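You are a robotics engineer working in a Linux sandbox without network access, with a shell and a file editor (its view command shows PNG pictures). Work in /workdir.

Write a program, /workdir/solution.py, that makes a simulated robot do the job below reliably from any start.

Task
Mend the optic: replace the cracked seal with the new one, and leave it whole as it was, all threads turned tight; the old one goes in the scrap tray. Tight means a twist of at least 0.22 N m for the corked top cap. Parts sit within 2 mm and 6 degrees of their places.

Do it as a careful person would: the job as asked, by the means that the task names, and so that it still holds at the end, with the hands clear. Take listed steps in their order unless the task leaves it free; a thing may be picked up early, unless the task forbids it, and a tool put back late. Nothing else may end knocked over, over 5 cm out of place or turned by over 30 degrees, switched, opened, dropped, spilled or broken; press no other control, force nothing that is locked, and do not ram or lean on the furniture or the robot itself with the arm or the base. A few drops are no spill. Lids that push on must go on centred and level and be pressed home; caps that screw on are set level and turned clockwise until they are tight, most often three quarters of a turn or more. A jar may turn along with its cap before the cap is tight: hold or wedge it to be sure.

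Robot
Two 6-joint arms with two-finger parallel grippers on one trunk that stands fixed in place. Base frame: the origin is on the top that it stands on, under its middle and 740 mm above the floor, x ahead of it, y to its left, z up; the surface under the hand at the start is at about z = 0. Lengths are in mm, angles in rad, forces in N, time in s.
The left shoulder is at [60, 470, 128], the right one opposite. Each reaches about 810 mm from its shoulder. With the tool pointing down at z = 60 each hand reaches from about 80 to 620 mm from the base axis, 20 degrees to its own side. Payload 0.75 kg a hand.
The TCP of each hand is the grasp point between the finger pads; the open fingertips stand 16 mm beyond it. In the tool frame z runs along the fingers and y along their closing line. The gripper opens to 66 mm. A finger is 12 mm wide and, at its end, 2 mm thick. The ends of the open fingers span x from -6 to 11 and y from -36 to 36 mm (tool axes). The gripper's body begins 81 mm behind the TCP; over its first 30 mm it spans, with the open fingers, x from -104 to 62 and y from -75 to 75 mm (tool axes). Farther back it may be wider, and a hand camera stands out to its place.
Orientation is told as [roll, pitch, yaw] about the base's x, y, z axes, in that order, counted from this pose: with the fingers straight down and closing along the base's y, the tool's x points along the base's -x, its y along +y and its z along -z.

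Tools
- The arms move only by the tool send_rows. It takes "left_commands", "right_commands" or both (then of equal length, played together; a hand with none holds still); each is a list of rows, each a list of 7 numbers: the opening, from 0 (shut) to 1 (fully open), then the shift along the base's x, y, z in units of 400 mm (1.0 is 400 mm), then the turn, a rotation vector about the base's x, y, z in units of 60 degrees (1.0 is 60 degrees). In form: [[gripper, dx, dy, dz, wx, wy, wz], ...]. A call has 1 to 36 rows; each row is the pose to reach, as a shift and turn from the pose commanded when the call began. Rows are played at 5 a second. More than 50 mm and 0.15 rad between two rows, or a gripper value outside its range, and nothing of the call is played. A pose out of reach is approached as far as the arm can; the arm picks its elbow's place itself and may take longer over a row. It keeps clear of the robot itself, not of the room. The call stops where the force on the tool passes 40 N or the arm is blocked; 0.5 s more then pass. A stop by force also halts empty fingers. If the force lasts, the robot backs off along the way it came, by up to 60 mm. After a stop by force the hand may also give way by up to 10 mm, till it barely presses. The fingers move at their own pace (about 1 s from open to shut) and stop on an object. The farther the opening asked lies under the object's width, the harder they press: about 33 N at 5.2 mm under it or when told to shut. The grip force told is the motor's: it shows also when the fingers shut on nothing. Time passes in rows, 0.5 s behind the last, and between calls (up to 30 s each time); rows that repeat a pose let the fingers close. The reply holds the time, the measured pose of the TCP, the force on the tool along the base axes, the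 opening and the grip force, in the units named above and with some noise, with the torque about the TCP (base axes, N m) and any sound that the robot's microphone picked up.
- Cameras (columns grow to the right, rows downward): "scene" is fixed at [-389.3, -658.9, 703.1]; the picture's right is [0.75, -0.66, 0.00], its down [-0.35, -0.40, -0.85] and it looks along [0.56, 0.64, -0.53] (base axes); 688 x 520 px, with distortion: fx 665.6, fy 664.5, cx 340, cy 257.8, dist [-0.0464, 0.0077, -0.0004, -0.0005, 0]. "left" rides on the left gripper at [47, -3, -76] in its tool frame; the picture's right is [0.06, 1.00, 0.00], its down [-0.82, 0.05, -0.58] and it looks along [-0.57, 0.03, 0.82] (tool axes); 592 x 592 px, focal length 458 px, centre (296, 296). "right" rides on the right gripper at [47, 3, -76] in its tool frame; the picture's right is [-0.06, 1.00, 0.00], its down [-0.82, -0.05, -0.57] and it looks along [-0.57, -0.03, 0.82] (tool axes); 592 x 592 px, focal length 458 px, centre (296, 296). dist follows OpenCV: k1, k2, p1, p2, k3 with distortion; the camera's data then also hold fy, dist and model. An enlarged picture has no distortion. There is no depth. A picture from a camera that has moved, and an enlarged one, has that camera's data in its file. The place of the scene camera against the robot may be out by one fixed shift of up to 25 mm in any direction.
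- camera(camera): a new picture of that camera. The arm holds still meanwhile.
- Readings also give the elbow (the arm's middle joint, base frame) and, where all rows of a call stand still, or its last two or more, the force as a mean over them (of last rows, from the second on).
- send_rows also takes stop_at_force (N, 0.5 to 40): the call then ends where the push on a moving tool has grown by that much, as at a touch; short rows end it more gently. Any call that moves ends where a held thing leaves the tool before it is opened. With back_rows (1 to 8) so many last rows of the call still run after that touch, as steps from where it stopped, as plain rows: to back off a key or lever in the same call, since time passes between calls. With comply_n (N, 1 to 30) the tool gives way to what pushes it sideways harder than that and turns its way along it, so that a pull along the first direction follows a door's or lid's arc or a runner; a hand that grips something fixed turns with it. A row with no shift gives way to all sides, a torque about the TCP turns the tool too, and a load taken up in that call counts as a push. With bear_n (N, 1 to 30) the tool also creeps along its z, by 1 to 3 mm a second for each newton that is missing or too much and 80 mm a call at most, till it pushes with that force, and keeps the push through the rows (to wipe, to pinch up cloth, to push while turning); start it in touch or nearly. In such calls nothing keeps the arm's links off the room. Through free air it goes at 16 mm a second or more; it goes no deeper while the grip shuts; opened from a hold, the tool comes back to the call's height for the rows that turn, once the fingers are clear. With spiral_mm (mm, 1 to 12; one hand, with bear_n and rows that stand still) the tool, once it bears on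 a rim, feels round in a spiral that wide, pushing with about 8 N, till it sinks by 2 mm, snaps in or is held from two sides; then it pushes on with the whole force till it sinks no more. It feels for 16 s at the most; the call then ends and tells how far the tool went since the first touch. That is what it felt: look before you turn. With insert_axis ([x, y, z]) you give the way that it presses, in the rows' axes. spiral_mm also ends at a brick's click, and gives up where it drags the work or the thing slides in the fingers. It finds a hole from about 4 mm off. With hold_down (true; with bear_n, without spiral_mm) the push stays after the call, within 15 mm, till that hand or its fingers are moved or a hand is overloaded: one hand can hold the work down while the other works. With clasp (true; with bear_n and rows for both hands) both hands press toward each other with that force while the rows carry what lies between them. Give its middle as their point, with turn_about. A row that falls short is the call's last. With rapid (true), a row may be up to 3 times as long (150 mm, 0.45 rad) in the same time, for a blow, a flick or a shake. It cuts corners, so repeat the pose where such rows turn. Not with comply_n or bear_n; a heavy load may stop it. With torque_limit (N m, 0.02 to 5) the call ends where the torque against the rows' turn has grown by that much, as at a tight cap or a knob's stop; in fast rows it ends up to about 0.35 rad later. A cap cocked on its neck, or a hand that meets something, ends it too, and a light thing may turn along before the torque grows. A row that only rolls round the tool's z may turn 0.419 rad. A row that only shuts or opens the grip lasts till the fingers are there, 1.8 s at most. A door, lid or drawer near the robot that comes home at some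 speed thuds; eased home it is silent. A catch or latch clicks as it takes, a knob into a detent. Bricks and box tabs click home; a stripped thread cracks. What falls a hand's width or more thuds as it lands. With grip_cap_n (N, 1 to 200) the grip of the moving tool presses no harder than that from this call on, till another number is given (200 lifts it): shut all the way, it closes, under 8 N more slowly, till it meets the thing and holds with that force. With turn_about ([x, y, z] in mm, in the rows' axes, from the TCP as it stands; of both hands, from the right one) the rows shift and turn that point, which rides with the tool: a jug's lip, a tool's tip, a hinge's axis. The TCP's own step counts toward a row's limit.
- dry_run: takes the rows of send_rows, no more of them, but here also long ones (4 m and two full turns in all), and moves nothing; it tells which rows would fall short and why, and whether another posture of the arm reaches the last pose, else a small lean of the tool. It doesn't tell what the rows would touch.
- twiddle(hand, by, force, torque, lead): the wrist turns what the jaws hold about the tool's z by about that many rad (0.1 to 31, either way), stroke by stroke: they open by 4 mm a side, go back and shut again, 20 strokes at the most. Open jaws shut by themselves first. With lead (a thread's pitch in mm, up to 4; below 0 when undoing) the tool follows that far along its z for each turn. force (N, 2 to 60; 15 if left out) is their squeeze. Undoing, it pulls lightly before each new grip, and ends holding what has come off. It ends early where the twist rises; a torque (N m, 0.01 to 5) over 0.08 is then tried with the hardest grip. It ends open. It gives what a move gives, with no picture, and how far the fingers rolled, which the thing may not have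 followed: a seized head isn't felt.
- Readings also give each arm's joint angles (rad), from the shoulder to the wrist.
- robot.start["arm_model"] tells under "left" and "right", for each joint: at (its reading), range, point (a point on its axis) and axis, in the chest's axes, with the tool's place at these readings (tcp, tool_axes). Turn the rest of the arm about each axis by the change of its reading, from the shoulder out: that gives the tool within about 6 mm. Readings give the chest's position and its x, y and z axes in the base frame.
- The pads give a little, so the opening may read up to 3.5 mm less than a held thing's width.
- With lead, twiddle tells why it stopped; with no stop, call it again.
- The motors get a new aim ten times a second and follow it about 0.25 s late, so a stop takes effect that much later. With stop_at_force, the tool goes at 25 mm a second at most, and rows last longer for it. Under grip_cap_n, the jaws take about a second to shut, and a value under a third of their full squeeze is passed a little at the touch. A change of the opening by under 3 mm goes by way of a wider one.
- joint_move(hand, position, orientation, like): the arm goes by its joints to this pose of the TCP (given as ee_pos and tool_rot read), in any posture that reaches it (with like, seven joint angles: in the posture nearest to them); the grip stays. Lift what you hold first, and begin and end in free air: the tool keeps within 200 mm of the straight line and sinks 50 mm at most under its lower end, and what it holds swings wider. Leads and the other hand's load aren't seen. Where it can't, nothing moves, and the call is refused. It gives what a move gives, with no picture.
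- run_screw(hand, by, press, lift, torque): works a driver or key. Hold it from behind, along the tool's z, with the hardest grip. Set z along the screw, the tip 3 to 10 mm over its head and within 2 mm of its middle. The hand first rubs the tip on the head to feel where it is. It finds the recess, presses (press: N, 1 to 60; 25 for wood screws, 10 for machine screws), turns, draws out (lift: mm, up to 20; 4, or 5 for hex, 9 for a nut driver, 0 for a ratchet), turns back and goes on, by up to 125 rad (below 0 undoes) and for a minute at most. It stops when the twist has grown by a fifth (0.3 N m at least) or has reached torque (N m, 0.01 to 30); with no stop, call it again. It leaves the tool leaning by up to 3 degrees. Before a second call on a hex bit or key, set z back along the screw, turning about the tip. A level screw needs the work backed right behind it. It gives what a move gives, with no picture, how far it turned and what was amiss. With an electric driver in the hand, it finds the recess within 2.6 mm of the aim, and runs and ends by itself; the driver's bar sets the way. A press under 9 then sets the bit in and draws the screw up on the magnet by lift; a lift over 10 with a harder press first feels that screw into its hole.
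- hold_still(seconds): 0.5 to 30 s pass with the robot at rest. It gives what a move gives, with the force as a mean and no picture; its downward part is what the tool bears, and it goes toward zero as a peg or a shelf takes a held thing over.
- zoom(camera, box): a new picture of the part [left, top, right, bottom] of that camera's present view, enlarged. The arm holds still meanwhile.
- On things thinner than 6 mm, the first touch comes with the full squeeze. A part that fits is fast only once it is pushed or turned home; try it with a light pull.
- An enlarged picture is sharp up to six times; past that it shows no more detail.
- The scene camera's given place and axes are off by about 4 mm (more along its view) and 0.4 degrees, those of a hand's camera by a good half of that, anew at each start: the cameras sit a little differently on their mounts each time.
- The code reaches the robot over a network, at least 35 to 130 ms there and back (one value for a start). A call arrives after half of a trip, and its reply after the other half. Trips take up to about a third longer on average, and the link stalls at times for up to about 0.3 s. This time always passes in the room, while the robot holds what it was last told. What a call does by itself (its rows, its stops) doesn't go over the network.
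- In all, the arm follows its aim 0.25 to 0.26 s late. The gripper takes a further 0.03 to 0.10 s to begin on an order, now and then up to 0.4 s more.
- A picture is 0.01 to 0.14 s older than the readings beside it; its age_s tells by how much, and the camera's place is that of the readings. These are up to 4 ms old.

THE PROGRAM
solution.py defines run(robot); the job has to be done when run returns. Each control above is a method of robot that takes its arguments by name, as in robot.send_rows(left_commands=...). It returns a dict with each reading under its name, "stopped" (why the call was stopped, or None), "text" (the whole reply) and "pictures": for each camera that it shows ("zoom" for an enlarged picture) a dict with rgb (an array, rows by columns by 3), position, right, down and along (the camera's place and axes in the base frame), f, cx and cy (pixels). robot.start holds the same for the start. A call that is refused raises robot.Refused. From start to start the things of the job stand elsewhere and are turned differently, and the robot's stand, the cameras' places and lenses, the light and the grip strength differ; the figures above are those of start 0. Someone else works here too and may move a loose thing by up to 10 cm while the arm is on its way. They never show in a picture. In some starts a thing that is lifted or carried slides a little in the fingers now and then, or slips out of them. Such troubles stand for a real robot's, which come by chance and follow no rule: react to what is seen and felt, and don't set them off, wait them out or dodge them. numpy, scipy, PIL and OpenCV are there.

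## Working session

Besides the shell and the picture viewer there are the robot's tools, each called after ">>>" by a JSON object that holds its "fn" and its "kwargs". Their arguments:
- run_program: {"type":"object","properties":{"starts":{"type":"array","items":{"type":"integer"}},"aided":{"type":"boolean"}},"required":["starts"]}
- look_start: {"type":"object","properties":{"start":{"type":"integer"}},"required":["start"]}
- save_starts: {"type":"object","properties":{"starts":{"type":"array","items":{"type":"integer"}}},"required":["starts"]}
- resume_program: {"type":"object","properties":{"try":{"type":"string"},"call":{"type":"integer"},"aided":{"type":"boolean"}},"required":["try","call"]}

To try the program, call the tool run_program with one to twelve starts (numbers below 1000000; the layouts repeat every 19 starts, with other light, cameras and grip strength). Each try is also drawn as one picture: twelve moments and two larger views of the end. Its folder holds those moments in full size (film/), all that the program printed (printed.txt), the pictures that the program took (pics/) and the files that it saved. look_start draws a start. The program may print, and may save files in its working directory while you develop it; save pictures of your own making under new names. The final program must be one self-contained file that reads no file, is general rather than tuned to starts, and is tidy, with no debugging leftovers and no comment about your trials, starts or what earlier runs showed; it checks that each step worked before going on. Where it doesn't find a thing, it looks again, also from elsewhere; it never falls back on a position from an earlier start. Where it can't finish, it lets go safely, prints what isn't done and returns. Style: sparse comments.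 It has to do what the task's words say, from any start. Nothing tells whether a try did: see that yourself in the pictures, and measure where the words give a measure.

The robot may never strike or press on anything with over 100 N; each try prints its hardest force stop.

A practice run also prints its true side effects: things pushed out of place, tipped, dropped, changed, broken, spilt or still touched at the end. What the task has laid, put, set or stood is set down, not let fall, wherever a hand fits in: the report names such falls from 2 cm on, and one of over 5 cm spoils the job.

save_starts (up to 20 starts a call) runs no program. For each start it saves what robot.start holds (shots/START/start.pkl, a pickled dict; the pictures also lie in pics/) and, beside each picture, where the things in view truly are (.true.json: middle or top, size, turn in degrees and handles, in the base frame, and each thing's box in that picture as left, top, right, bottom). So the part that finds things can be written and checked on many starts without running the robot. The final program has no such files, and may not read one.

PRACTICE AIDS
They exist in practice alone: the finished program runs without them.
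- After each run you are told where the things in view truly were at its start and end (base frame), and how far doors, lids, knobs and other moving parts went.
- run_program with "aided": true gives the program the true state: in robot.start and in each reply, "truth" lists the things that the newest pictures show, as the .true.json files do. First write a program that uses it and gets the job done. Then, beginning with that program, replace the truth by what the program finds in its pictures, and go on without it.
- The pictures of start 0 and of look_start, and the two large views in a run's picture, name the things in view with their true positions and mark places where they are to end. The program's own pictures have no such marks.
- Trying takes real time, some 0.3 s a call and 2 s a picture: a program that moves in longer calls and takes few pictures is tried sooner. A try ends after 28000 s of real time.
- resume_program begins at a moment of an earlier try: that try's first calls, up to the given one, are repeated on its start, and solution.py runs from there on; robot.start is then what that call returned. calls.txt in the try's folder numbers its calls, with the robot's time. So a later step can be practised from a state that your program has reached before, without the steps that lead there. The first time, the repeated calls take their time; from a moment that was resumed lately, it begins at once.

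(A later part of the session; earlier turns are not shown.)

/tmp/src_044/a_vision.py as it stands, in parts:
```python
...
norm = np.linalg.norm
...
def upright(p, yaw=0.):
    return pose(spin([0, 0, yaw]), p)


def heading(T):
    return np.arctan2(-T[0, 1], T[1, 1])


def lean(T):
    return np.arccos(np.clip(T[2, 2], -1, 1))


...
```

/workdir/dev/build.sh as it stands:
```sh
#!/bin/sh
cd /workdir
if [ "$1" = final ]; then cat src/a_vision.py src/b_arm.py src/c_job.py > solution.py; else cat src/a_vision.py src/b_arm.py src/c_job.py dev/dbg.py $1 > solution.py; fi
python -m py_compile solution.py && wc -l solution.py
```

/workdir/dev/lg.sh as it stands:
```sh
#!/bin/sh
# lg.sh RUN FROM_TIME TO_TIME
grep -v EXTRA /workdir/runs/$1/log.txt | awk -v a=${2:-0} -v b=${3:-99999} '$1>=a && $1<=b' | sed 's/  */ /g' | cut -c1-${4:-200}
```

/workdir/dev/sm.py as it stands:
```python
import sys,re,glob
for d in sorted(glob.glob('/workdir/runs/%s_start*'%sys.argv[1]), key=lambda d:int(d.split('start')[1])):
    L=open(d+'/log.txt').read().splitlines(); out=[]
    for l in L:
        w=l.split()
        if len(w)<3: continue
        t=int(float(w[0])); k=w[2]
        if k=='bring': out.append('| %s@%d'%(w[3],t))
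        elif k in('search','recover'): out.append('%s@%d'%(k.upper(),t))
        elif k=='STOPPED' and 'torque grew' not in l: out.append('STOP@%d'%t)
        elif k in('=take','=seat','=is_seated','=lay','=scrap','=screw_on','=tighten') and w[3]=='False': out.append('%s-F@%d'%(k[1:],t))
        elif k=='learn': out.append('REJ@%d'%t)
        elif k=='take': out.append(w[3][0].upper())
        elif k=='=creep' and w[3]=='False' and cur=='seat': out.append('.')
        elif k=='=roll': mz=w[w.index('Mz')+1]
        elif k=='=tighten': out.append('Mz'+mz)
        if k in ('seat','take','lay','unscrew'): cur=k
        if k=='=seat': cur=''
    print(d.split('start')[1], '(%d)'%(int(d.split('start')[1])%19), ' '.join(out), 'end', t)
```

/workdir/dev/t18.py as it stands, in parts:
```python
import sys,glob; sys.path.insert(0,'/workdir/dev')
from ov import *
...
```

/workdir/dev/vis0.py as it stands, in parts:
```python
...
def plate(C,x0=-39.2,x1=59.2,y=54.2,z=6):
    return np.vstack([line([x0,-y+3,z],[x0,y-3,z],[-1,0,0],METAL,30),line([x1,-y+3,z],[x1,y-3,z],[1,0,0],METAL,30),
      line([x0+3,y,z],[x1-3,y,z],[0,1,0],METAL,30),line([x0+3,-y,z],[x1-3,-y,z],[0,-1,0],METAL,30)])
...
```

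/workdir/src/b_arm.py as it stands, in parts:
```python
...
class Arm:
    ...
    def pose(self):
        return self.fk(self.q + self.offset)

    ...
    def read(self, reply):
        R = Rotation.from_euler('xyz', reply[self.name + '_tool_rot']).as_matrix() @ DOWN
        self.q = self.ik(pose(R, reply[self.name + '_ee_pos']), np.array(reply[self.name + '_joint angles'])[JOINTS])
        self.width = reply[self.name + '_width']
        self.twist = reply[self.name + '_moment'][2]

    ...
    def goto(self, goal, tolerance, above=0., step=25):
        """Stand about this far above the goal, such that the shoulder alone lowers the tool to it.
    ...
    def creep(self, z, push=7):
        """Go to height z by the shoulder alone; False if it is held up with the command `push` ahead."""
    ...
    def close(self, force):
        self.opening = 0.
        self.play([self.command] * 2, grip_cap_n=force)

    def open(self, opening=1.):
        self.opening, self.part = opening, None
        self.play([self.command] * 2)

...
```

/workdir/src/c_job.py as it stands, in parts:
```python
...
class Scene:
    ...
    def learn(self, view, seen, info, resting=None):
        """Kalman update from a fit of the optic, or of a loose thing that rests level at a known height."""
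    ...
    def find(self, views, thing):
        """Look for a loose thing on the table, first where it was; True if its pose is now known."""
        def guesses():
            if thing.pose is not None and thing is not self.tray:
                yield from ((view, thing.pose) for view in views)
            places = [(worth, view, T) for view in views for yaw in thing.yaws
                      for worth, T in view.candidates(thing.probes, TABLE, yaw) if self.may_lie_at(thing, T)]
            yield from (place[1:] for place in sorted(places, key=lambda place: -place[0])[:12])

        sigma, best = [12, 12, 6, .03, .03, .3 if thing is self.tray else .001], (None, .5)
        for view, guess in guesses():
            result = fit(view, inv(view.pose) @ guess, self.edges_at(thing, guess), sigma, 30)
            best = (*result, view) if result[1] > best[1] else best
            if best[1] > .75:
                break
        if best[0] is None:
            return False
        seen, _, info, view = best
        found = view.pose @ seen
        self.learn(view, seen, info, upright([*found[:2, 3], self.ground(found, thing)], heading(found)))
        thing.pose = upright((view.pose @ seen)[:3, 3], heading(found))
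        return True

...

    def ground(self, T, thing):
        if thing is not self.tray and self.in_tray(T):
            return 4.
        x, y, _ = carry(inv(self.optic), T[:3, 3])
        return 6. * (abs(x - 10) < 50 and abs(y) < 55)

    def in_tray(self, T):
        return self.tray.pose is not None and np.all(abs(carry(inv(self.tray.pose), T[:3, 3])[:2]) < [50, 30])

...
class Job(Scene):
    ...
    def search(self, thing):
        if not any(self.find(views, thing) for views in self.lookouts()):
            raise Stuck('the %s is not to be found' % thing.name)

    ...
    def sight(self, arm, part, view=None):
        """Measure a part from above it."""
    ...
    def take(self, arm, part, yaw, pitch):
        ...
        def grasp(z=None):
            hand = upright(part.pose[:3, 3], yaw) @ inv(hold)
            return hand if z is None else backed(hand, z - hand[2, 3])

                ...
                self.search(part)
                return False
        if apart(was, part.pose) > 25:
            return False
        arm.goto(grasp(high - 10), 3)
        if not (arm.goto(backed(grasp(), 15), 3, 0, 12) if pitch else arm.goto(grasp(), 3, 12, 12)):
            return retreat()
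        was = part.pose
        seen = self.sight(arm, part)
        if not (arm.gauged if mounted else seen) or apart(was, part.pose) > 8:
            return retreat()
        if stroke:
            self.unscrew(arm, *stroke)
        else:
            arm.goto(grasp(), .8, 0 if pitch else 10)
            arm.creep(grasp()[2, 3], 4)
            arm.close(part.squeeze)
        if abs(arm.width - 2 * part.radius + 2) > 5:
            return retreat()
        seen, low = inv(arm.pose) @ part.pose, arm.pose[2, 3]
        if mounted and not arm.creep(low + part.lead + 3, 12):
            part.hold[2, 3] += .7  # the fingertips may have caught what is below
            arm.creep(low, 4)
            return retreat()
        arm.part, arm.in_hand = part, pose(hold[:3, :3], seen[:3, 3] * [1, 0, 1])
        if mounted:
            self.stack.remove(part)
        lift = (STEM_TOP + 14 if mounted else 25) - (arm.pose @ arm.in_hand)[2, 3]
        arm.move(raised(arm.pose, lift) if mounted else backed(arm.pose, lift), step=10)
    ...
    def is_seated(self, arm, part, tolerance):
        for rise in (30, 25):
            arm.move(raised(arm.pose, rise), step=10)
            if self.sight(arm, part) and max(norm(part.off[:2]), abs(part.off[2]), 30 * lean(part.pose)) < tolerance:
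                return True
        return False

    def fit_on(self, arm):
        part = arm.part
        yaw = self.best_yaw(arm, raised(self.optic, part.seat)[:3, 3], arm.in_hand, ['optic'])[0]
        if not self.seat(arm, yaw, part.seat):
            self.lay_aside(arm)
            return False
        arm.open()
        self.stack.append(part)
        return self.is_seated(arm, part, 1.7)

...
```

>>> {"fn": "run_program", "kwargs": {"starts": [95,96,97,99,100,101,102,103,105,109,110,112]}}

```text
start 95: the program ran to its end; ended at 605 s after 331 calls; force stops 0; side effects: none; picture: runs/044_start95/film.png
truly, at the start (base frame, mm): seal middle [32.0, -137.0, 6.0], turned -40.0 degrees; sight tube middle [140.0, -40.0, 99.0], turned -90.0 degrees; corked top cap middle [140.0, -40.0, 140.0], turned -90.0 degrees; cracked seal middle [140.0, -40.0, 76.0], turned -90.0 degrees; scrap tray top [120.0, 210.0, 4.0], turned -86.0 degrees; leaflet middle [349.0, -240.0, 133.0], turned -85.0 degrees; scrap tray middle [120.0, 210.0, 14.0], turned -86.0 degrees
truly, at the end (base frame, mm): seal middle [140.0, -40.0, 75.0], turned -54.0 degrees; sight tube middle [140.0, -40.0, 99.0], turned -66.0 degrees; corked top cap middle [140.0, -40.0, 140.0], turned -135.0 degrees; cracked seal middle [123.0, 214.0, 10.0], turned -165.0 degrees; scrap tray top [120.0, 210.0, 4.0], turned -86.0 degrees; leaflet middle [349.0, -240.0, 133.0], turned -85.0 degrees; scrap tray middle [120.0, 210.0, 14.0], turned -86.0 degrees
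The optic is mended.

start 96: the program ran to its end; ended at 626 s after 358 calls; force stops 0; side effects: none; picture: runs/044_start96/film.png
truly, at the start (base frame, mm): seal middle [170.0, -120.0, 6.0], turned -169.0 degrees; sight tube middle [140.0, 60.0, 99.0], turned -90.0 degrees; corked top cap middle [140.0, 60.0, 140.0], turned -90.0 degrees; cracked seal middle [140.0, 60.0, 76.0], turned -90.0 degrees; scrap tray middle [120.0, 310.0, 14.0], turned -86.0 degrees; leaflet middle [450.0, 59.0, 133.0], turned -93.0 degrees
truly, at the end (base frame, mm): seal middle [140.0, 60.0, 75.0], turned 154.0 degrees; sight tube middle [141.0, 60.0, 99.0], turned -74.0 degrees; corked top cap middle [140.0, 60.0, 140.0], turned 107.0 degrees; cracked seal middle [118.0, 308.0, 10.0], turned -41.0 degrees; scrap tray middle [120.0, 310.0, 14.0], turned -86.0 degrees
The optic is mended.

start 97: the program ran to its end; ended at 606 s after 348 calls; force stops 0; side effects: none; picture: runs/044_start97/film.png
truly, at the start (base frame, mm): seal middle [182.0, -175.0, 6.0], turned 64.0 degrees; sight tube middle [140.0, -40.0, 99.0], turned -90.0 degrees; corked top cap middle [140.0, -40.0, 140.0], turned -90.0 degrees; cracked seal middle [140.0, -40.0, 76.0], turned -90.0 degrees; scrap tray top [120.0, 210.0, 4.0], turned -86.0 degrees; leaflet middle [402.0, -165.0, 133.0], turned -77.0 degrees; scrap tray middle [120.0, 210.0, 14.0], turned -86.0 degrees
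truly, at the end (base frame, mm): seal middle [140.0, -40.0, 75.0], turned 45.0 degrees; sight tube middle [140.0, -40.0, 99.0], turned -66.0 degrees; corked top cap middle [140.0, -40.0, 140.0], turned 168.0 degrees; cracked seal middle [123.0, 211.0, 10.0], turned -174.0 degrees; scrap tray top [120.0, 210.0, 4.0], turned -86.0 degrees; scrap tray middle [120.0, 210.0, 14.0], turned -86.0 degrees; leaflet middle [402.0, -165.0, 133.0], turned -77.0 degrees
The optic is mended.

start 99: the program ran to its end; ended at 590 s after 340 calls; force stops 0; side effects: none; picture: runs/044_start99/film.png
truly, at the start (base frame, mm): seal middle [136.0, -262.0, 6.0], turned -176.0 degrees; sight tube middle [140.0, -40.0, 99.0], turned -90.0 degrees; corked top cap middle [140.0, -40.0, 140.0], turned -90.0 degrees; cracked seal middle [140.0, -40.0, 76.0], turned -90.0 degrees; scrap tray top [120.0, 210.0, 4.0], turned -86.0 degrees; leaflet middle [364.0, -64.0, 133.0], turned -75.0 degrees
truly, at the end (base frame, mm): seal middle [140.0, -39.0, 75.0], turned -168.0 degrees; sight tube middle [140.0, -39.0, 99.0], turned -148.0 degrees; corked top cap middle [140.0, -40.0, 140.0], turned 54.0 degrees; cracked seal middle [119.0, 211.0, 10.0], turned -174.0 degrees; scrap tray top [120.0, 210.0, 4.0], turned -86.0 degrees; scrap tray middle [120.0, 210.0, 14.0], turned -86.0 degrees; leaflet middle [364.0, -64.0, 133.0], turned -75.0 degrees
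The optic is mended.

start 100: the program ran to its end; ended at 602 s after 365 calls; force stops 0; side effects: none; picture: runs/044_start100/film.png
truly, at the start (base frame, mm): seal middle [116.0, -73.0, 6.0], turned 159.0 degrees; sight tube middle [140.0, 60.0, 99.0], turned -90.0 degrees; corked top cap middle [140.0, 60.0, 140.0], turned -90.0 degrees; cracked seal middle [140.0, 60.0, 76.0], turned -90.0 degrees; scrap tray top [120.0, 310.0, 4.0], turned -86.0 degrees; scrap tray middle [120.0, 310.0, 14.0], turned -86.0 degrees; leaflet middle [380.0, 79.0, 133.0], turned -96.0 degrees
truly, at the end (base frame, mm): seal middle [140.0, 60.0, 75.0], turned 165.0 degrees; sight tube middle [139.0, 60.0, 99.0], turned -122.0 degrees; corked top cap middle [140.0, 60.0, 140.0], turned -171.0 degrees; cracked seal middle [115.0, 310.0, 10.0], turned -161.0 degrees; scrap tray top [120.0, 310.0, 4.0], turned -86.0 degrees; scrap tray middle [120.0, 310.0, 14.0], turned -86.0 degrees; leaflet middle [380.0, 79.0, 133.0], turned -96.0 degrees
The optic is mended.

start 101: the program ran to its end; ended at 661 s after 353 calls; force stops 0; side effects: none; picture: runs/044_start101/film.png
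truly, at the start (base frame, mm): seal middle [165.0, -180.0, 6.0], turned -43.0 degrees; sight tube middle [140.0, -40.0, 99.0], turned -90.0 degrees; corked top cap middle [140.0, -40.0, 140.0], turned -90.0 degrees; cracked seal middle [140.0, -40.0, 76.0], turned -90.0 degrees; leaflet middle [345.0, -242.0, 133.0], turned -97.0 degrees; scrap tray middle [120.0, 210.0, 14.0], turned -86.0 degrees
truly, at the end (base frame, mm): seal middle [140.0, -40.0, 75.0], turned -66.0 degrees; sight tube middle [140.0, -40.0, 99.0], turned 77.0 degrees; corked top cap middle [140.0, -40.0, 140.0], turned -57.0 degrees; cracked seal middle [123.0, 218.0, 10.0], turned -176.0 degrees; scrap tray top [119.0, 215.0, 4.0], turned -86.0 degrees; leaflet middle [345.0, -242.0, 133.0], turned -97.0 degrees; scrap tray middle [119.0, 215.0, 14.0], turned -86.0 degrees
The optic is mended.

start 102: the program ran to its end; ended at 747 s after 438 calls; force stops 0; side effects: none; picture: runs/044_start102/film.png
truly, at the start (base frame, mm): seal middle [138.0, 65.0, 6.0], turned 39.0 degrees; sight tube middle [10.0, 90.0, 99.0], turned 90.0 degrees; corked top cap middle [10.0, 90.0, 140.0], turned 90.0 degrees; cracked seal middle [10.0, 90.0, 76.0], turned 90.0 degrees; scrap tray top [30.0, -160.0, 4.0], turned 94.0 degrees
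truly, at the end (base frame, mm): seal middle [10.0, 90.0, 75.0], turned 85.0 degrees; sight tube middle [11.0, 89.0, 99.0], turned 88.0 degrees; corked top cap middle [10.0, 90.0, 140.0], turned 179.0 degrees; cracked seal middle [34.0, -161.0, 10.0], turned -123.0 degrees; scrap tray top [30.0, -160.0, 4.0], turned 94.0 degrees; scrap tray middle [30.0, -160.0, 14.0], turned 94.0 degrees
The optic is mended.

start 103: the program ran to its end; ended at 654 s after 365 calls; force stops 0; side effects: none; picture: runs/044_start103/film.png
truly, at the start (base frame, mm): seal middle [52.0, -153.0, 6.0], turned 88.0 degrees; sight tube middle [140.0, -40.0, 99.0], turned -90.0 degrees; corked top cap middle [140.0, -40.0, 140.0], turned -90.0 degrees; cracked seal middle [140.0, -40.0, 76.0], turned -90.0 degrees; scrap tray top [120.0, 210.0, 4.0], turned -86.0 degrees; leaflet middle [370.0, -233.0, 133.0], turned -89.0 degrees; scrap tray middle [120.0, 210.0, 14.0], turned -86.0 degrees
truly, at the end (base frame, mm): seal middle [140.0, -39.0, 75.0], turned 74.0 degrees; sight tube middle [139.0, -39.0, 99.0], turned -171.0 degrees; corked top cap middle [140.0, -40.0, 140.0], turned 125.0 degrees; cracked seal middle [114.0, 212.0, 10.0], turned -23.0 degrees; scrap tray top [120.0, 210.0, 4.0], turned -86.0 degrees; leaflet middle [370.0, -233.0, 133.0], turned -89.0 degrees; scrap tray middle [120.0, 210.0, 14.0], turned -86.0 degrees
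The optic is mended.

start 105: the program ran to its end; ended at 589 s after 329 calls; force stops 0; side effects: none; picture: runs/044_start105/film.png
truly, at the start (base frame, mm): seal middle [95.0, -160.0, 6.0], turned 118.0 degrees; sight tube middle [140.0, -40.0, 99.0], turned -90.0 degrees; corked top cap middle [140.0, -40.0, 140.0], turned -90.0 degrees; cracked seal middle [140.0, -40.0, 76.0], turned -90.0 degrees; scrap tray top [120.0, 210.0, 4.0], turned -86.0 degrees; leaflet middle [378.0, -148.0, 133.0], turned -111.0 degrees; scrap tray middle [120.0, 210.0, 14.0], turned -86.0 degrees
truly, at the end (base frame, mm): seal middle [140.0, -40.0, 75.0], turned 113.0 degrees; sight tube middle [140.0, -40.0, 99.0], turned -154.0 degrees; corked top cap middle [140.0, -40.0, 140.0], turned 40.0 degrees; cracked seal middle [124.0, 212.0, 10.0], turned -180.0 degrees; scrap tray top [120.0, 210.0, 4.0], turned -86.0 degrees; scrap tray middle [120.0, 210.0, 14.0], turned -86.0 degrees; leaflet middle [378.0, -148.0, 133.0], turned -111.0 degrees
The optic is mended.

start 109: the program ran to its end; ended at 762 s after 471 calls; force stops 0; side effects: none; picture: runs/044_start109/film.png
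truly, at the start (base frame, mm): seal middle [226.0, -159.0, 6.0], turned 178.0 degrees; sight tube middle [140.0, -40.0, 99.0], turned -90.0 degrees; corked top cap middle [140.0, -40.0, 140.0], turned -90.0 degrees; cracked seal middle [140.0, -40.0, 76.0], turned -90.0 degrees; leaflet middle [422.0, -173.0, 133.0], turned -77.0 degrees; scrap tray middle [120.0, 210.0, 14.0], turned -86.0 degrees
truly, at the end (base frame, mm): seal middle [140.0, -40.0, 75.0], turned -147.0 degrees; sight tube middle [140.0, -40.0, 99.0], turned -95.0 degrees; corked top cap middle [140.0, -40.0, 140.0], turned 30.0 degrees; cracked seal middle [122.0, 215.0, 10.0], turned -166.0 degrees; scrap tray top [120.0, 210.0, 4.0], turned -86.0 degrees; scrap tray middle [120.0, 210.0, 14.0], turned -86.0 degrees; leaflet middle [422.0, -173.0, 133.0], turned -77.0 degrees
The optic is mended.

start 110: the program ran to its end; ended at 626 s after 363 calls; force stops 0; side effects: none; picture: runs/044_start110/film.png
truly, at the start (base frame, mm): seal middle [175.0, 134.0, 6.0], turned -33.0 degrees; sight tube middle [140.0, 10.0, 99.0], turned -90.0 degrees; corked top cap middle [140.0, 10.0, 140.0], turned -90.0 degrees; cracked seal middle [140.0, 10.0, 76.0], turned -90.0 degrees; scrap tray top [120.0, 260.0, 4.0], turned -86.0 degrees
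truly, at the end (base frame, mm): seal middle [141.0, 10.0, 75.0], turned -42.0 degrees; sight tube middle [141.0, 11.0, 99.0], turned -163.0 degrees; corked top cap middle [140.0, 10.0, 140.0], turned -162.0 degrees; cracked seal middle [116.0, 265.0, 10.0], turned -19.0 degrees; scrap tray top [120.0, 266.0, 4.0], turned -86.0 degrees; scrap tray middle [120.0, 266.0, 14.0], turned -86.0 degrees; leaflet middle [425.0, -113.0, 133.0], turned -109.0 degrees
The optic is mended.

start 112: the program ran to its end; ended at 669 s after 385 calls; force stops 0; side effects: none; picture: runs/044_start112/film.png
truly, at the start (base frame, mm): seal middle [92.0, -171.0, 6.0], turned 61.0 degrees; sight tube middle [140.0, -40.0, 99.0], turned -90.0 degrees; corked top cap middle [140.0, -40.0, 140.0], turned -90.0 degrees; cracked seal middle [140.0, -40.0, 76.0], turned -90.0 degrees; leaflet middle [355.0, -206.0, 133.0], turned -80.0 degrees; scrap tray middle [120.0, 210.0, 14.0], turned -86.0 degrees
truly, at the end (base frame, mm): seal middle [140.0, -40.0, 75.0], turned 50.0 degrees; sight tube middle [140.0, -40.0, 99.0], turned -67.0 degrees; corked top cap middle [140.0, -40.0, 140.0], turned -39.0 degrees; cracked seal middle [116.0, 211.0, 10.0], turned -8.0 degrees; scrap tray top [120.0, 210.0, 4.0], turned -86.0 degrees; leaflet middle [355.0, -206.0, 133.0], turned -80.0 degrees; scrap tray middle [120.0, 210.0, 14.0], turned -86.0 degrees
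The optic is mended.
```

```bash
cd /workdir && python dev/sm.py 044
```

```text
95 (0) | cap@25 R | tube@219 R | cracked@260 L | new@335 R . | tube@392 R . | cap@437 R . Mz0.53 end 604
96 (1) | cap@24 L | tube@218 L | cracked@258 L | new@310 R L take-F@374 L . | tube@414 L . | cap@463 L . Mz0.60 end 626
97 (2) | cap@25 R | tube@228 R | cracked@272 L | new@339 R . | tube@391 R . | cap@442 R . Mz0.55 end 605
99 (4) | cap@24 R | tube@231 R | cracked@269 L | new@338 R . | tube@389 R . | cap@428 R . Mz0.79 end 590
100 (5) | cap@24 L | tube@224 L | cracked@271 L take-F@300 L | new@352 L . | tube@407 L . | cap@448 L . Mz0.54 end 601
101 (6) | cap@27 R | tube@228 R | cracked@285 L | new@358 R . | tube@412 R . | cap@466 R . Mz0.62 end 661
102 (7) | cap@24 L | tube@222 L | cracked@265 L R | new@386 L . | tube@452 L . | cap@498 L . Mz0.69 end 746
103 (8) | cap@26 R | tube@230 R | cracked@278 L take-F@318 L | new@378 R . | tube@443 R . | cap@493 R . Mz0.68 end 653
105 (10) | cap@26 R | tube@216 R | cracked@263 L | new@325 R . | tube@381 R . | cap@426 R . Mz0.60 end 588
109 (14) | cap@26 R | tube@240 R | cracked@282 L | new@351 R . | tube@405 R . is_seated-F@458 R . is_seated-F@506 R . is_seated-F@555 R . | cap@602 R . Mz0.61 end 761
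110 (15) | cap@24 L | tube@218 L | cracked@268 L | new@323 L . | tube@367 L . | cap@416 L . Mz0.52 end 626
112 (17) REJ@25 | cap@25 R | tube@254 R | cracked@297 L take-F@342 L | new@390 R take-F@416 R . | tube@462 R . | cap@510 R . Mz0.65 end 669
```

```bash
cd /workdir && dev/lg.sh 044_start109 392 602 150 | grep -e "=sight" -e "=creep False" -e "=seat" -e "held.*\(99\|100\|98\)\.[0-9]\]"; for s in 100 103 112; do echo; grep -B7 -m1 "=take False" runs/044_start$s/log.txt | sed 's/  */ /g' | cut -c1-150; done
```

```text
 402.0 c233 =creep False to 79.5 at [140.9 -38.2 87.2] [145.5 -37.3 75.2] t0.9 
 402.0 c234 =seat True 
 405.4 c237 =sight True new seal [0.74] off[-0.9 -0.4 -1.6] [145.2 -37.2 73.9] t1.2 
 412.3 c240 =sight True 
 416.1 c243 =sight True 
 452.1 c269 =creep False to 97.8 at [142. -38. 103.8] [145.5 -37.3 97. ] t0.8 
 452.1 c270 =seat True 
 455.9 c273 =sight True tube [0.9] off[-0.4 -1. -2. ] [145.6 -37.9 97. ] t0.2 
 458.1 c275 =sight True tube [0.92] off[-0.6 -0.9 -2.1] [145.3 -37.9 96.9] t0.1 
 460.4 c277 =sight True tube [0.84] off[-0.4 -1. -2.2] [145.5 -38. 96.8] t0.1 
 468.0 c283 =sight True tube [0.88] off[-0.4 -0.7 -2.1] [145.4 -37.7 96.9] t0.3 
 500.5 c308 =creep False to 98.9 at [142.2 -37.2 104.5] [145.3 -36.5 96.6] t0.4 
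 500.5 c309 =seat True 
 504.1 c312 =sight True tube [0.91] off[-0.5 -0. -2. ] [145.5 -36.9 97. ] t0.4 
 506.3 c314 =sight True tube [0.86] off[-0.6 -0. -2.1] [145.4 -36.9 96.9] t0.4 
 509.0 c316 =sight True tube [0.88] off[-0.5 0.1 -2.2] [145.4 -36.8 96.8] t0.3 
 514.6 c321 =sight True tube [0.94] off[-0.3 0.1 -2.3] [145.5 -36.8 96.7] t0.4 
 549.4 c348 =creep False to 97.8 at [141.9 -39.9 103.6] [145.2 -38. 96.7] t1.1 
 549.4 c349 =seat True 
 553.0 c352 =sight True tube [0.91] off[-0.4 -1.1 -2.1] [145.4 -38.1 96.9] t0.2 
 555.1 c354 =sight True tube [0.9] off[-0.5 -1.3 -2.1] [145.2 -38.4 96.9] t0.1 
 557.8 c356 =sight True tube [0.87] off[-0.5 -1.2 -2.1] [145.2 -38.2 96.9] t0.1 
 564.9 c362 =sight True tube [0.96] off[-0.2 -1. -1.3] [145.5 -38.1 97.7] t0.2 
 598.7 c388 =creep False to 97.4 at [142.5 -40.2 104.5] [145.4 -37.3 98. ] t0.4 
 598.7 c389 =look L60 [1.0, 0.85] hand[142.6 -40.1 104.7] optic[146. -36.9] held[ 4.2 -0.1 27.4] t0.2 -> [145.5 -37.3 98.2] t0.2 
 598.7 c389 =seat True 

 281.6 c166 =look L18 [0.83] hand[142.5 61.2 99.1] optic[140. 59.3] 
 281.6 c166 =sight True cracked seal [0.8] off[0.3 0.4 0.4] [140.4 59.8 75.9] t1.5 
 284.0 c167 =goto True [ 0.5 -0.4 10.6 -0. -0.3 -0.2]
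 290.6 c173 =creep True to 89.1 at [142.9 62.5 86.8] 
 292.9 c174 =close w 41.6
 295.9 c177 =creep False to 98.9 at [142.7 62.7 86.9] 
 296.7 c178 =creep True to 86.9 at [142.7 62.7 86.9] 
 300.1 c180 =take False 

 299.7 c161 =look L19 [0.69, 0.73] hand[128.9 -38.9 102.7] optic[128. -32.7] 
 299.7 c161 =sight True cracked seal [0.78] off[ 1.4 -2.3 0.4] [129.5 -35.1 75.9] t2.2 
 302.4 c162 =goto True [ 0.3 -0.2 14.5 0.4 -0.4 -0.2]
 308.3 c167 =creep True to 89.1 at [130. -38.3 86.1] 
 310.3 c168 =close w 41.4
 313.7 c171 =creep False to 98.1 at [130. -38.4 86.5] 
 314.5 c172 =creep True to 86.1 at [130. -38.4 86.5] 
 318.4 c174 =take False 

 323.7 c185 =look L19 [0.82] hand[137.8 -43. 99.6] optic[139.3 -37.7] 
 323.7 c185 =sight True cracked seal [0.74] off[0.2 0.1 0.5] [139.5 -37.7 76. ] t1.2 
 327.4 c187 =goto True [-0.4 -0.7 12.5 0.2 -0. 0.2]
 330.7 c190 =creep True to 89.2 at [138.9 -43. 89.6] 
 332.5 c191 =close w 41.1
 335.9 c194 =creep False to 101.7 at [139.2 -44.5 99.7] 
 339.2 c197 =creep True to 89.7 at [139.1 -43.8 89.6] 
 342.7 c199 =take False 
```

```bash
cd /workdir && python - <<'X'
import glob,re,numpy as np
R=[];G=[]
for f in sorted(glob.glob('runs/027*/log.txt')+glob.glob('runs/04[24]*/log.txt')):
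    ins=False; o={}; L=open(f).read().splitlines()
    for i,l in enumerate(L):
        if ' is_seated' in l: ins=True
        if '=is_seated' in l: ins=False
        m=re.search(r'=sight True (\w+) .*off\[(.*?)\].* t([\d.]+)',l)
        if m and ins: o.setdefault(m[1],[*map(float,m[2].split()),float(m[3])])
        m=re.search(r'=creep True to ([\d.]+) at \[(.*?)\]',l)
        if m and '=close' in L[min(i+1,len(L)-1)]: G.append((float(m[1]),float(m[2].split()[2])-float(m[1])))
    if len(o)==3: R.append(o['new']+o['tube']+o['cap'])
R=np.array(R); np.set_printoptions(precision=2,suppress=True,linewidth=150)
print(len(R)); print('mean',R.mean(0)); print('min ',R.min(0)); print('max ',R.max(0)); print('tube-new z',(R[:,6]-R[:,2]).mean(),(R[:,6]-R[:,2]).std(),R[:,6].std(), 'xy max',np.hypot(R[:,0],R[:,1]).max(),np.hypot(R[:,4],R[:,5]).max())
G=np.array(G)
for lo,hi in((0,23),(23,40),(80,95),(100,115),(130,150)):
    g=G[(G[:,0]>lo)&(G[:,0]<hi),1]; print(lo,hi,len(g),np.percentile(g,[0,10,50,90,100]))
X
```

```text
34
mean [-0.07  0.01 -0.19  0.49 -0.12 -0.04 -0.39  0.07  0.02  0.16 -0.82  0.31]
min  [-0.9 -0.6 -1.6  0.  -1.4 -1.  -2.   0.  -0.8 -0.6 -1.6  0. ]
max  [0.4 0.7 0.4 1.7 0.9 0.9 0.2 0.4 0.7 1.1 0.2 1.9]
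tube-new z -0.19999999999999998 0.2700762419587999 0.4042165304143407 xy max 0.9848857801796105 1.414213562373095
0 23 76 [-1.5  -0.6  -0.1   0.55  1.4 ]
23 40 34 [-1.7  -0.67 -0.15  0.57  0.7 ]
80 95 37 [-3.7  -1.92 -0.2   0.54  1.2 ]
100 115 39 [-2.4  -1.9  -0.3   0.52  0.7 ]Traceback (most recent call last):
  File "<stdin>", line 17, in <module>
    return _quantile_unchecked(
        a, q, axis, out, overwrite_input, method, keepdims, weights)
    return _ureduce(a,
                    func=_quantile_ureduce_func,
    ...<5 lines>...
                    overwrite_input=overwrite_input,
                    method=method)
    r = func(a, **kwargs)
    result = _quantile(arr,
                       quantiles=q,
    ...<2 lines>...
                       out=out,
                       weights=wgt)
    slices_having_nans = np.isnan(arr[-1, ...])
                                  ~~~^^^^^^^^^
IndexError: index -1 is out of bounds for axis 0 with size 0
```

```bash
cd /workdir && python - <<'X'
import sys; sys.path.insert(0,'/workdir/dev'); from sub import *
sub(C,"""            arm.goto(grasp(), .8, 0 if pitch else 10)
            arm.creep(grasp()[2, 3], 4)
            arm.close(part.squeeze)""","""            for allowance in (0, .6, 1.2):
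                arm.goto(grasp(), .8, 0 if pitch else 10)
                arm.creep(grasp()[2, 3] + allowance, 4)
                if arm.pose[2, 3] > grasp()[2, 3] - 1.4:
                    break
            arm.close(part.squeeze)""")
sub(C,"""        if mounted and not arm.creep(low + part.lead + 3, 12):""","""        if mounted and not arm.creep(low + part.lead + 3, 12) and arm.pose[2, 3] < low + 3:""")
sub(C,"""            if self.sight(arm, part) and max(norm(part.off[:2]), abs(part.off[2]), 30 * lean(part.pose)) < tolerance:
""","""            seen = self.sight(arm, part)
            if seen and max(norm(part.off[:2]), part.off[2], -part.off[2] / 3, 30 * lean(part.pose)) < tolerance:
""")
sub(C,"return self.is_seated(arm, part, 1.7)","return self.is_seated(arm, part, 1.5)")
X
dev/lg.sh 044_start112 0 30 200 | grep -v travel | tail -8; dev/lg.sh 044_start112 390 420 160 | grep -v "travel"; dev/lg.sh 044_start96 355 376 160 | grep -v "travel"
```

```text
 25.1 c14 =find True scrap tray [0.99] [123.7 224.3 16.5] t0.0 
 25.1 c14 =find True new seal [1.0] [ 92.8 -166.1 4. ] t0.0 
 25.1 c14 =survey 
 25.1 c14 bring cap 
 25.1 c14 =plan_grasp right yaw 95 pitch 0.00
 25.1 c14 take right cap 1.6662373113430184 0
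 25.1 c14 =stroke [-23.7 182.5]
 25.1 c14 approach right 
 390.6 c231 =look L25 [] hand[ 70.3 213.7 151.7] optic[139.1 -37.5] 
 390.6 c231 =find True scrap tray [0.8] [115. 212.3 15.5] t0.0 
 390.6 c231 =inspect_tray 
 390.6 c231 =find True cracked seal [0.67, 0.69] [116.4 213.5 4.6] t0.0 
 390.6 c231 =scrap True 
 390.6 c231 bring new seal 
 390.6 c231 =plan_grasp right yaw 180 pitch 0.00
 390.6 c231 take right new seal 3.1425022582736153 0
 409.5 c237 =look L26 [] hand[ 88.5 -167.5 84.7] optic[139.2 -37.6] 
 409.5 c237 =find True new seal [0.97] [ 92.6 -168. 5.6] t0.0 
 409.5 c237 =sight True 
 411.3 c238 =goto True [ 0.3 -0.6 1.6 -0.3 0.1 -0.2]
 413.3 c239 =goto True [ 0.9 1.9 11. 0.1 0.2 0.3]
 413.3 c240 =look L27 [] hand[ 89.9 -162.4 28.4] optic[139.2 -37.6] 
 413.3 c240 =find True new seal [0.0, 1.0] [ 39.1 -154.1 5.9] t0.0 
 413.3 c240 =sight True 
 416.5 c242 =take False 
 416.5 c242 =plan_grasp right yaw 246 pitch 0.00
 416.5 c242 take right new seal 4.296112390044609 0
 358.6 c206 =lay True 
 358.6 c207 =look L27 [] hand[198.7 -55.2 87.7] optic[132.5 64.1] 
 358.6 c207 =find True new seal [0.99] [196.4 -59.2 4.6] t0.0 
 358.6 c207 =sight True 
 358.6 c207 =lay_aside True 
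 358.6 c207 =plan_grasp left yaw -115 pitch 0.00
 358.6 c207 take left new seal -2.0188048000473033 0
 374.1 c213 =look L28 [] hand[193.9 -61.6 77.7] optic[132.6 64.1] 
 374.1 c213 =find True new seal [0.0, 1.0] [145.7 -83.5 5.3] t0.0 
 374.1 c213 =sight True 
 374.1 c213 =take False 
 374.1 c213 =plan_grasp left yaw -121 pitch 0.00
 374.1 c213 take left new seal -2.1174315075048744 0
```

```bash
cd /workdir && python - <<'X'
import sys; sys.path.insert(0,'/workdir/dev'); from sub import *
sub(C,"""        self.learn(view, seen, info, upright([*found[:2, 3], self.ground(found, thing)], heading(found)))
""","""        if thing is self.tray or not self.in_tray(found):
            self.learn(view, seen, info, upright([*found[:2, 3], self.ground(found)], heading(found)))
""")
sub(C,"""    def ground(self, T, thing):
        if thing is not self.tray and self.in_tray(T):
            return 4.
        x, y""","""    def ground(self, T):
        \"\"\"The height of the table or of the optic's foot plate.\"\"\"
        x, y""")
X
grep -n "ground(" src/*.py dev/dbg.py | cut -c1-100; dev/build.sh && rm -rf /tmp/src_045 && cp -r src /tmp/src_045
```

```text
src/c_job.py:167:            self.learn(view, seen, info, upright([*found[:2, 3], self.ground(found)
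src/c_job.py:180:    def ground(self, T):
1337 solution.py
```

>>> {"fn": "run_program", "kwargs": {"starts": [1007,1014,1029,1042,1061,1075,1094,1099,1126,1139,1158,1162]}}

```text
start 1007: the program ran to its end; ended at 610 s after 354 calls; force stops 0; side effects: none; picture: runs/045_start1007/film.png
truly, at the start (base frame, mm): seal middle [32.0, -137.0, 6.0], turned -40.0 degrees; sight tube middle [140.0, -40.0, 99.0], turned -90.0 degrees; corked top cap middle [140.0, -40.0, 140.0], turned -90.0 degrees; cracked seal middle [140.0, -40.0, 76.0], turned -90.0 degrees; scrap tray top [120.0, 210.0, 4.0], turned -86.0 degrees; leaflet middle [349.0, -240.0, 133.0], turned -85.0 degrees; scrap tray middle [120.0, 210.0, 14.0], turned -86.0 degrees
truly, at the end (base frame, mm): seal middle [140.0, -40.0, 75.0], turned -56.0 degrees; sight tube middle [140.0, -41.0, 99.0], turned -41.0 degrees; corked top cap middle [140.0, -40.0, 140.0], turned 30.0 degrees; cracked seal middle [121.0, 214.0, 10.0], turned -166.0 degrees; scrap tray top [120.0, 210.0, 4.0], turned -86.0 degrees; leaflet middle [349.0, -240.0, 133.0], turned -85.0 degrees; scrap tray middle [120.0, 210.0, 14.0], turned -86.0 degrees
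The optic is mended.

start 1014: the program ran to its end; ended at 923 s after 543 calls; force stops 0; side effects: none; picture: runs/045_start1014/film.png
truly, at the start (base frame, mm): seal middle [138.0, 65.0, 6.0], turned 39.0 degrees; sight tube middle [10.0, 90.0, 99.0], turned 90.0 degrees; corked top cap middle [10.0, 90.0, 140.0], turned 90.0 degrees; cracked seal middle [10.0, 90.0, 76.0], turned 90.0 degrees; scrap tray top [30.0, -160.0, 4.0], turned 94.0 degrees
truly, at the end (base frame, mm): seal middle [10.0, 90.0, 75.0], turned -77.0 degrees; sight tube middle [11.0, 90.0, 99.0], turned 2.0 degrees; corked top cap middle [10.0, 90.0, 140.0], turned 5.0 degrees; cracked seal middle [33.0, -162.0, 10.0], turned -119.0 degrees; scrap tray top [30.0, -160.0, 4.0], turned 94.0 degrees; scrap tray middle [30.0, -160.0, 14.0], turned 94.0 degrees
The optic is mended.

start 1029: the program ran to its end; ended at 602 s after 341 calls; force stops 0; side effects: none; picture: runs/045_start1029/film.png
truly, at the start (base frame, mm): seal middle [168.0, 172.0, 6.0], turned -38.0 degrees; sight tube middle [160.0, 40.0, 99.0], turned 90.0 degrees; corked top cap middle [160.0, 40.0, 140.0], turned 90.0 degrees; cracked seal middle [160.0, 40.0, 76.0], turned 90.0 degrees; scrap tray top [180.0, -210.0, 4.0], turned 94.0 degrees; scrap tray middle [180.0, -210.0, 14.0], turned 94.0 degrees
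truly, at the end (base frame, mm): seal middle [161.0, 40.0, 75.0], turned -61.0 degrees; sight tube middle [161.0, 40.0, 99.0], turned 33.0 degrees; corked top cap middle [160.0, 40.0, 140.0], turned 128.0 degrees; cracked seal middle [180.0, -212.0, 10.0], turned 6.0 degrees; scrap tray top [180.0, -210.0, 4.0], turned 94.0 degrees; scrap tray middle [180.0, -210.0, 14.0], turned 94.0 degrees
The optic is mended.

start 1042: the program ran to its end; ended at 649 s after 381 calls; force stops 0; side effects: none; picture: runs/045_start1042/film.png
truly, at the start (base frame, mm): seal middle [98.0, -219.0, 6.0], turned 141.0 degrees; sight tube middle [90.0, -90.0, 99.0], turned -90.0 degrees; corked top cap middle [90.0, -90.0, 140.0], turned -90.0 degrees; cracked seal middle [90.0, -90.0, 76.0], turned -90.0 degrees; scrap tray top [70.0, 160.0, 4.0], turned -86.0 degrees; leaflet middle [379.0, -187.0, 133.0], turned -103.0 degrees
truly, at the end (base frame, mm): seal middle [90.0, -90.0, 75.0], turned 144.0 degrees; sight tube middle [90.0, -90.0, 99.0], turned -91.0 degrees; corked top cap middle [90.0, -90.0, 140.0], turned -25.0 degrees; cracked seal middle [74.0, 161.0, 10.0], turned 176.0 degrees; scrap tray top [70.0, 160.0, 4.0], turned -86.0 degrees; leaflet middle [379.0, -187.0, 133.0], turned -103.0 degrees; scrap tray middle [70.0, 160.0, 14.0], turned -86.0 degrees
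The optic is mended.

start 1061: the program ran to its end; ended at 644 s after 382 calls; force stops 0; side effects: none; picture: runs/045_start1061/film.png
truly, at the start (base frame, mm): seal middle [98.0, -219.0, 6.0], turned 141.0 degrees; sight tube middle [90.0, -90.0, 99.0], turned -90.0 degrees; corked top cap middle [90.0, -90.0, 140.0], turned -90.0 degrees; cracked seal middle [90.0, -90.0, 76.0], turned -90.0 degrees; scrap tray top [70.0, 160.0, 4.0], turned -86.0 degrees; leaflet middle [379.0, -187.0, 133.0], turned -103.0 degrees
truly, at the end (base frame, mm): seal middle [90.0, -90.0, 75.0], turned -177.0 degrees; sight tube middle [90.0, -90.0, 99.0], turned -90.0 degrees; corked top cap middle [90.0, -90.0, 140.0], turned -45.0 degrees; cracked seal middle [74.0, 161.0, 10.0], turned -104.0 degrees; scrap tray top [70.0, 160.0, 4.0], turned -86.0 degrees; leaflet middle [379.0, -187.0, 133.0], turned -103.0 degrees; scrap tray middle [70.0, 160.0, 14.0], turned -86.0 degrees
The optic is mended.

start 1075: the program ran to its end; ended at 693 s after 417 calls; force stops 0; side effects: none; picture: runs/045_start1075/film.png
truly, at the start (base frame, mm): seal middle [270.0, -188.0, 6.0], turned 136.0 degrees; sight tube middle [140.0, -90.0, 99.0], turned -90.0 degrees; corked top cap middle [140.0, -90.0, 140.0], turned -90.0 degrees; cracked seal middle [140.0, -90.0, 76.0], turned -90.0 degrees; scrap tray top [120.0, 160.0, 4.0], turned -86.0 degrees; leaflet middle [420.0, -220.0, 133.0], turned -91.0 degrees
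truly, at the end (base frame, mm): seal middle [140.0, -90.0, 75.0], turned 156.0 degrees; sight tube middle [140.0, -90.0, 99.0], turned -108.0 degrees; corked top cap middle [140.0, -90.0, 140.0], turned 36.0 degrees; cracked seal middle [118.0, 161.0, 10.0], turned -1.0 degrees; scrap tray top [120.0, 160.0, 4.0], turned -86.0 degrees; leaflet middle [420.0, -220.0, 133.0], turned -91.0 degrees; scrap tray middle [120.0, 160.0, 14.0], turned -86.0 degrees
The optic is mended.

start 1094: the program ran to its end; ended at 614 s after 347 calls; force stops 0; side effects: none; picture: runs/045_start1094/film.png
truly, at the start (base frame, mm): seal middle [270.0, -188.0, 6.0], turned 136.0 degrees; sight tube middle [140.0, -90.0, 99.0], turned -90.0 degrees; corked top cap middle [140.0, -90.0, 140.0], turned -90.0 degrees; cracked seal middle [140.0, -90.0, 76.0], turned -90.0 degrees; scrap tray top [120.0, 160.0, 4.0], turned -86.0 degrees; leaflet middle [420.0, -220.0, 133.0], turned -91.0 degrees
truly, at the end (base frame, mm): seal middle [140.0, -90.0, 75.0], turned 160.0 degrees; sight tube middle [140.0, -90.0, 99.0], turned -108.0 degrees; corked top cap middle [140.0, -90.0, 140.0], turned 51.0 degrees; cracked seal middle [125.0, 161.0, 10.0], turned 173.0 degrees; scrap tray top [120.0, 160.0, 4.0], turned -86.0 degrees; leaflet middle [420.0, -220.0, 133.0], turned -91.0 degrees; scrap tray middle [120.0, 160.0, 14.0], turned -86.0 degrees
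The optic is mended.

start 1099: the program ran to its end; ended at 650 s after 387 calls; force stops 0; side effects: none; picture: runs/045_start1099/film.png
truly, at the start (base frame, mm): seal middle [98.0, -219.0, 6.0], turned 141.0 degrees; sight tube middle [90.0, -90.0, 99.0], turned -90.0 degrees; corked top cap middle [90.0, -90.0, 140.0], turned -90.0 degrees; cracked seal middle [90.0, -90.0, 76.0], turned -90.0 degrees; scrap tray top [70.0, 160.0, 4.0], turned -86.0 degrees; leaflet middle [379.0, -187.0, 133.0], turned -103.0 degrees
truly, at the end (base frame, mm): seal middle [90.0, -90.0, 75.0], turned 143.0 degrees; sight tube middle [90.0, -91.0, 99.0], turned -99.0 degrees; corked top cap middle [90.0, -90.0, 140.0], turned -28.0 degrees; cracked seal middle [74.0, 162.0, 10.0], turned 177.0 degrees; scrap tray top [70.0, 160.0, 4.0], turned -86.0 degrees; leaflet middle [379.0, -187.0, 133.0], turned -103.0 degrees; scrap tray middle [70.0, 160.0, 14.0], turned -86.0 degrees
The optic is mended.

start 1126: the program ran to its end; ended at 611 s after 351 calls; force stops 0; side effects: none; picture: runs/045_start1126/film.png
truly, at the start (base frame, mm): seal middle [116.0, -73.0, 6.0], turned 159.0 degrees; sight tube middle [140.0, 60.0, 99.0], turned -90.0 degrees; corked top cap middle [140.0, 60.0, 140.0], turned -90.0 degrees; cracked seal middle [140.0, 60.0, 76.0], turned -90.0 degrees; scrap tray top [120.0, 310.0, 4.0], turned -86.0 degrees; scrap tray middle [120.0, 310.0, 14.0], turned -86.0 degrees; leaflet middle [380.0, 79.0, 133.0], turned -96.0 degrees
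truly, at the end (base frame, mm): seal middle [140.0, 60.0, 75.0], turned -171.0 degrees; sight tube middle [140.0, 60.0, 99.0], turned -138.0 degrees; corked top cap middle [140.0, 60.0, 140.0], turned 80.0 degrees; cracked seal middle [122.0, 308.0, 10.0], turned -174.0 degrees; scrap tray top [120.0, 310.0, 4.0], turned -86.0 degrees; scrap tray middle [120.0, 310.0, 14.0], turned -86.0 degrees; leaflet middle [380.0, 79.0, 133.0], turned -96.0 degrees
The optic is mended.

start 1139: the program ran to its end; ended at 559 s after 342 calls; force stops 0; side effects: none; picture: runs/045_start1139/film.png
truly, at the start (base frame, mm): seal middle [116.0, 129.0, 6.0], turned -74.0 degrees; sight tube middle [140.0, 10.0, 99.0], turned -90.0 degrees; corked top cap middle [140.0, 10.0, 140.0], turned -90.0 degrees; cracked seal middle [140.0, 10.0, 76.0], turned -90.0 degrees; scrap tray top [120.0, 260.0, 4.0], turned -86.0 degrees; scrap tray middle [120.0, 260.0, 14.0], turned -86.0 degrees
truly, at the end (base frame, mm): seal middle [140.0, 10.0, 75.0], turned -74.0 degrees; sight tube middle [139.0, 9.0, 99.0], turned -29.0 degrees; corked top cap middle [140.0, 10.0, 140.0], turned -67.0 degrees; cracked seal middle [116.0, 259.0, 10.0], turned -108.0 degrees; scrap tray top [120.0, 260.0, 4.0], turned -86.0 degrees; scrap tray middle [120.0, 260.0, 14.0], turned -86.0 degrees; leaflet middle [392.0, 24.0, 133.0], turned -78.0 degrees
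The optic is mended.

start 1158: the program ran to its end; ended at 689 s after 404 calls; force stops 0; side effects: none; picture: runs/045_start1158/film.png
truly, at the start (base frame, mm): seal middle [116.0, 129.0, 6.0], turned -74.0 degrees; sight tube middle [140.0, 10.0, 99.0], turned -90.0 degrees; corked top cap middle [140.0, 10.0, 140.0], turned -90.0 degrees; cracked seal middle [140.0, 10.0, 76.0], turned -90.0 degrees; scrap tray top [120.0, 260.0, 4.0], turned -86.0 degrees; scrap tray middle [120.0, 260.0, 14.0], turned -86.0 degrees
truly, at the end (base frame, mm): seal middle [140.0, 10.0, 75.0], turned -74.0 degrees; sight tube middle [140.0, 10.0, 99.0], turned -147.0 degrees; corked top cap middle [140.0, 10.0, 140.0], turned -126.0 degrees; cracked seal middle [126.0, 260.0, 10.0], turned -120.0 degrees; scrap tray top [120.0, 260.0, 4.0], turned -86.0 degrees; scrap tray middle [120.0, 260.0, 14.0], turned -86.0 degrees
The optic is mended.

start 1162: the program ran to its end; ended at 608 s after 336 calls; force stops 0; side effects: none; picture: runs/045_start1162/film.png
truly, at the start (base frame, mm): seal middle [168.0, 172.0, 6.0], turned -38.0 degrees; sight tube middle [160.0, 40.0, 99.0], turned 90.0 degrees; corked top cap middle [160.0, 40.0, 140.0], turned 90.0 degrees; cracked seal middle [160.0, 40.0, 76.0], turned 90.0 degrees; scrap tray middle [180.0, -210.0, 14.0], turned 94.0 degrees
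truly, at the end (base frame, mm): seal middle [160.0, 40.0, 75.0], turned -45.0 degrees; sight tube middle [160.0, 41.0, 99.0], turned 84.0 degrees; corked top cap middle [160.0, 40.0, 140.0], turned 23.0 degrees; cracked seal middle [180.0, -212.0, 10.0], turned 0.0 degrees; scrap tray top [180.0, -210.0, 4.0], turned 94.0 degrees; scrap tray middle [180.0, -210.0, 14.0], turned 94.0 degrees
The optic is mended.
```

```bash
cd /workdir && python dev/sm.py 045
```

```text
1007 (0) | cap@26 R | tube@220 R | cracked@262 L | new@326 R REJ@370 . | tube@380 R . | cap@421 R . Mz0.61 end 610
1014 (7) | cap@25 L | tube@251 L | cracked@298 L R | new@428 L . | tube@496 L . | cap@540 L . Mz0.58 end 922
1029 (3) | cap@27 L | tube@215 L | cracked@263 R | new@342 L . | tube@396 L . | cap@438 L . Mz0.52 end 602
1042 (16) | cap@25 R | tube@218 R | cracked@264 R L | new@373 R . | tube@423 R . | cap@467 R . Mz0.65 end 649
1061 (16) | cap@24 R | tube@221 R | cracked@263 R L | new@385 R . | tube@436 R . | cap@476 R . Mz0.55 end 644
1075 (11) | cap@24 R | tube@237 R | cracked@277 R L | new@375 R . | tube@433 R . | cap@471 R . seat-F@524 screw_on-F@542 R . Mz0.53 end 692
1094 (11) | cap@25 R | tube@217 R | cracked@261 R L | new@357 R . | tube@407 R . | cap@447 R . Mz0.57 end 614
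1099 (16) | cap@24 R | tube@212 R | cracked@254 R L | new@362 R . | tube@414 R . | cap@465 R . Mz0.71 end 650
1126 (5) | cap@25 L | tube@223 L | cracked@264 L | new@323 L . | tube@372 L . | cap@416 L SEARCH@423 take-F@446 L . Mz0.57 end 611
1139 (18) | cap@24 L | tube@209 L | cracked@251 L | new@303 L . . | tube@363 L . | cap@406 L . Mz0.77 end 559
1158 (18) | cap@24 R take-F@48 L | tube@258 R take-F@279 L | cracked@329 L take-F@334 L | new@391 L take-F@396 L . . | tube@460 L . | cap@509 L . Mz0.64 end 689
1162 (3) | cap@26 L | tube@230 L | cracked@269 R | new@336 L . | tube@392 L . | cap@443 L . Mz0.61 end 608
```

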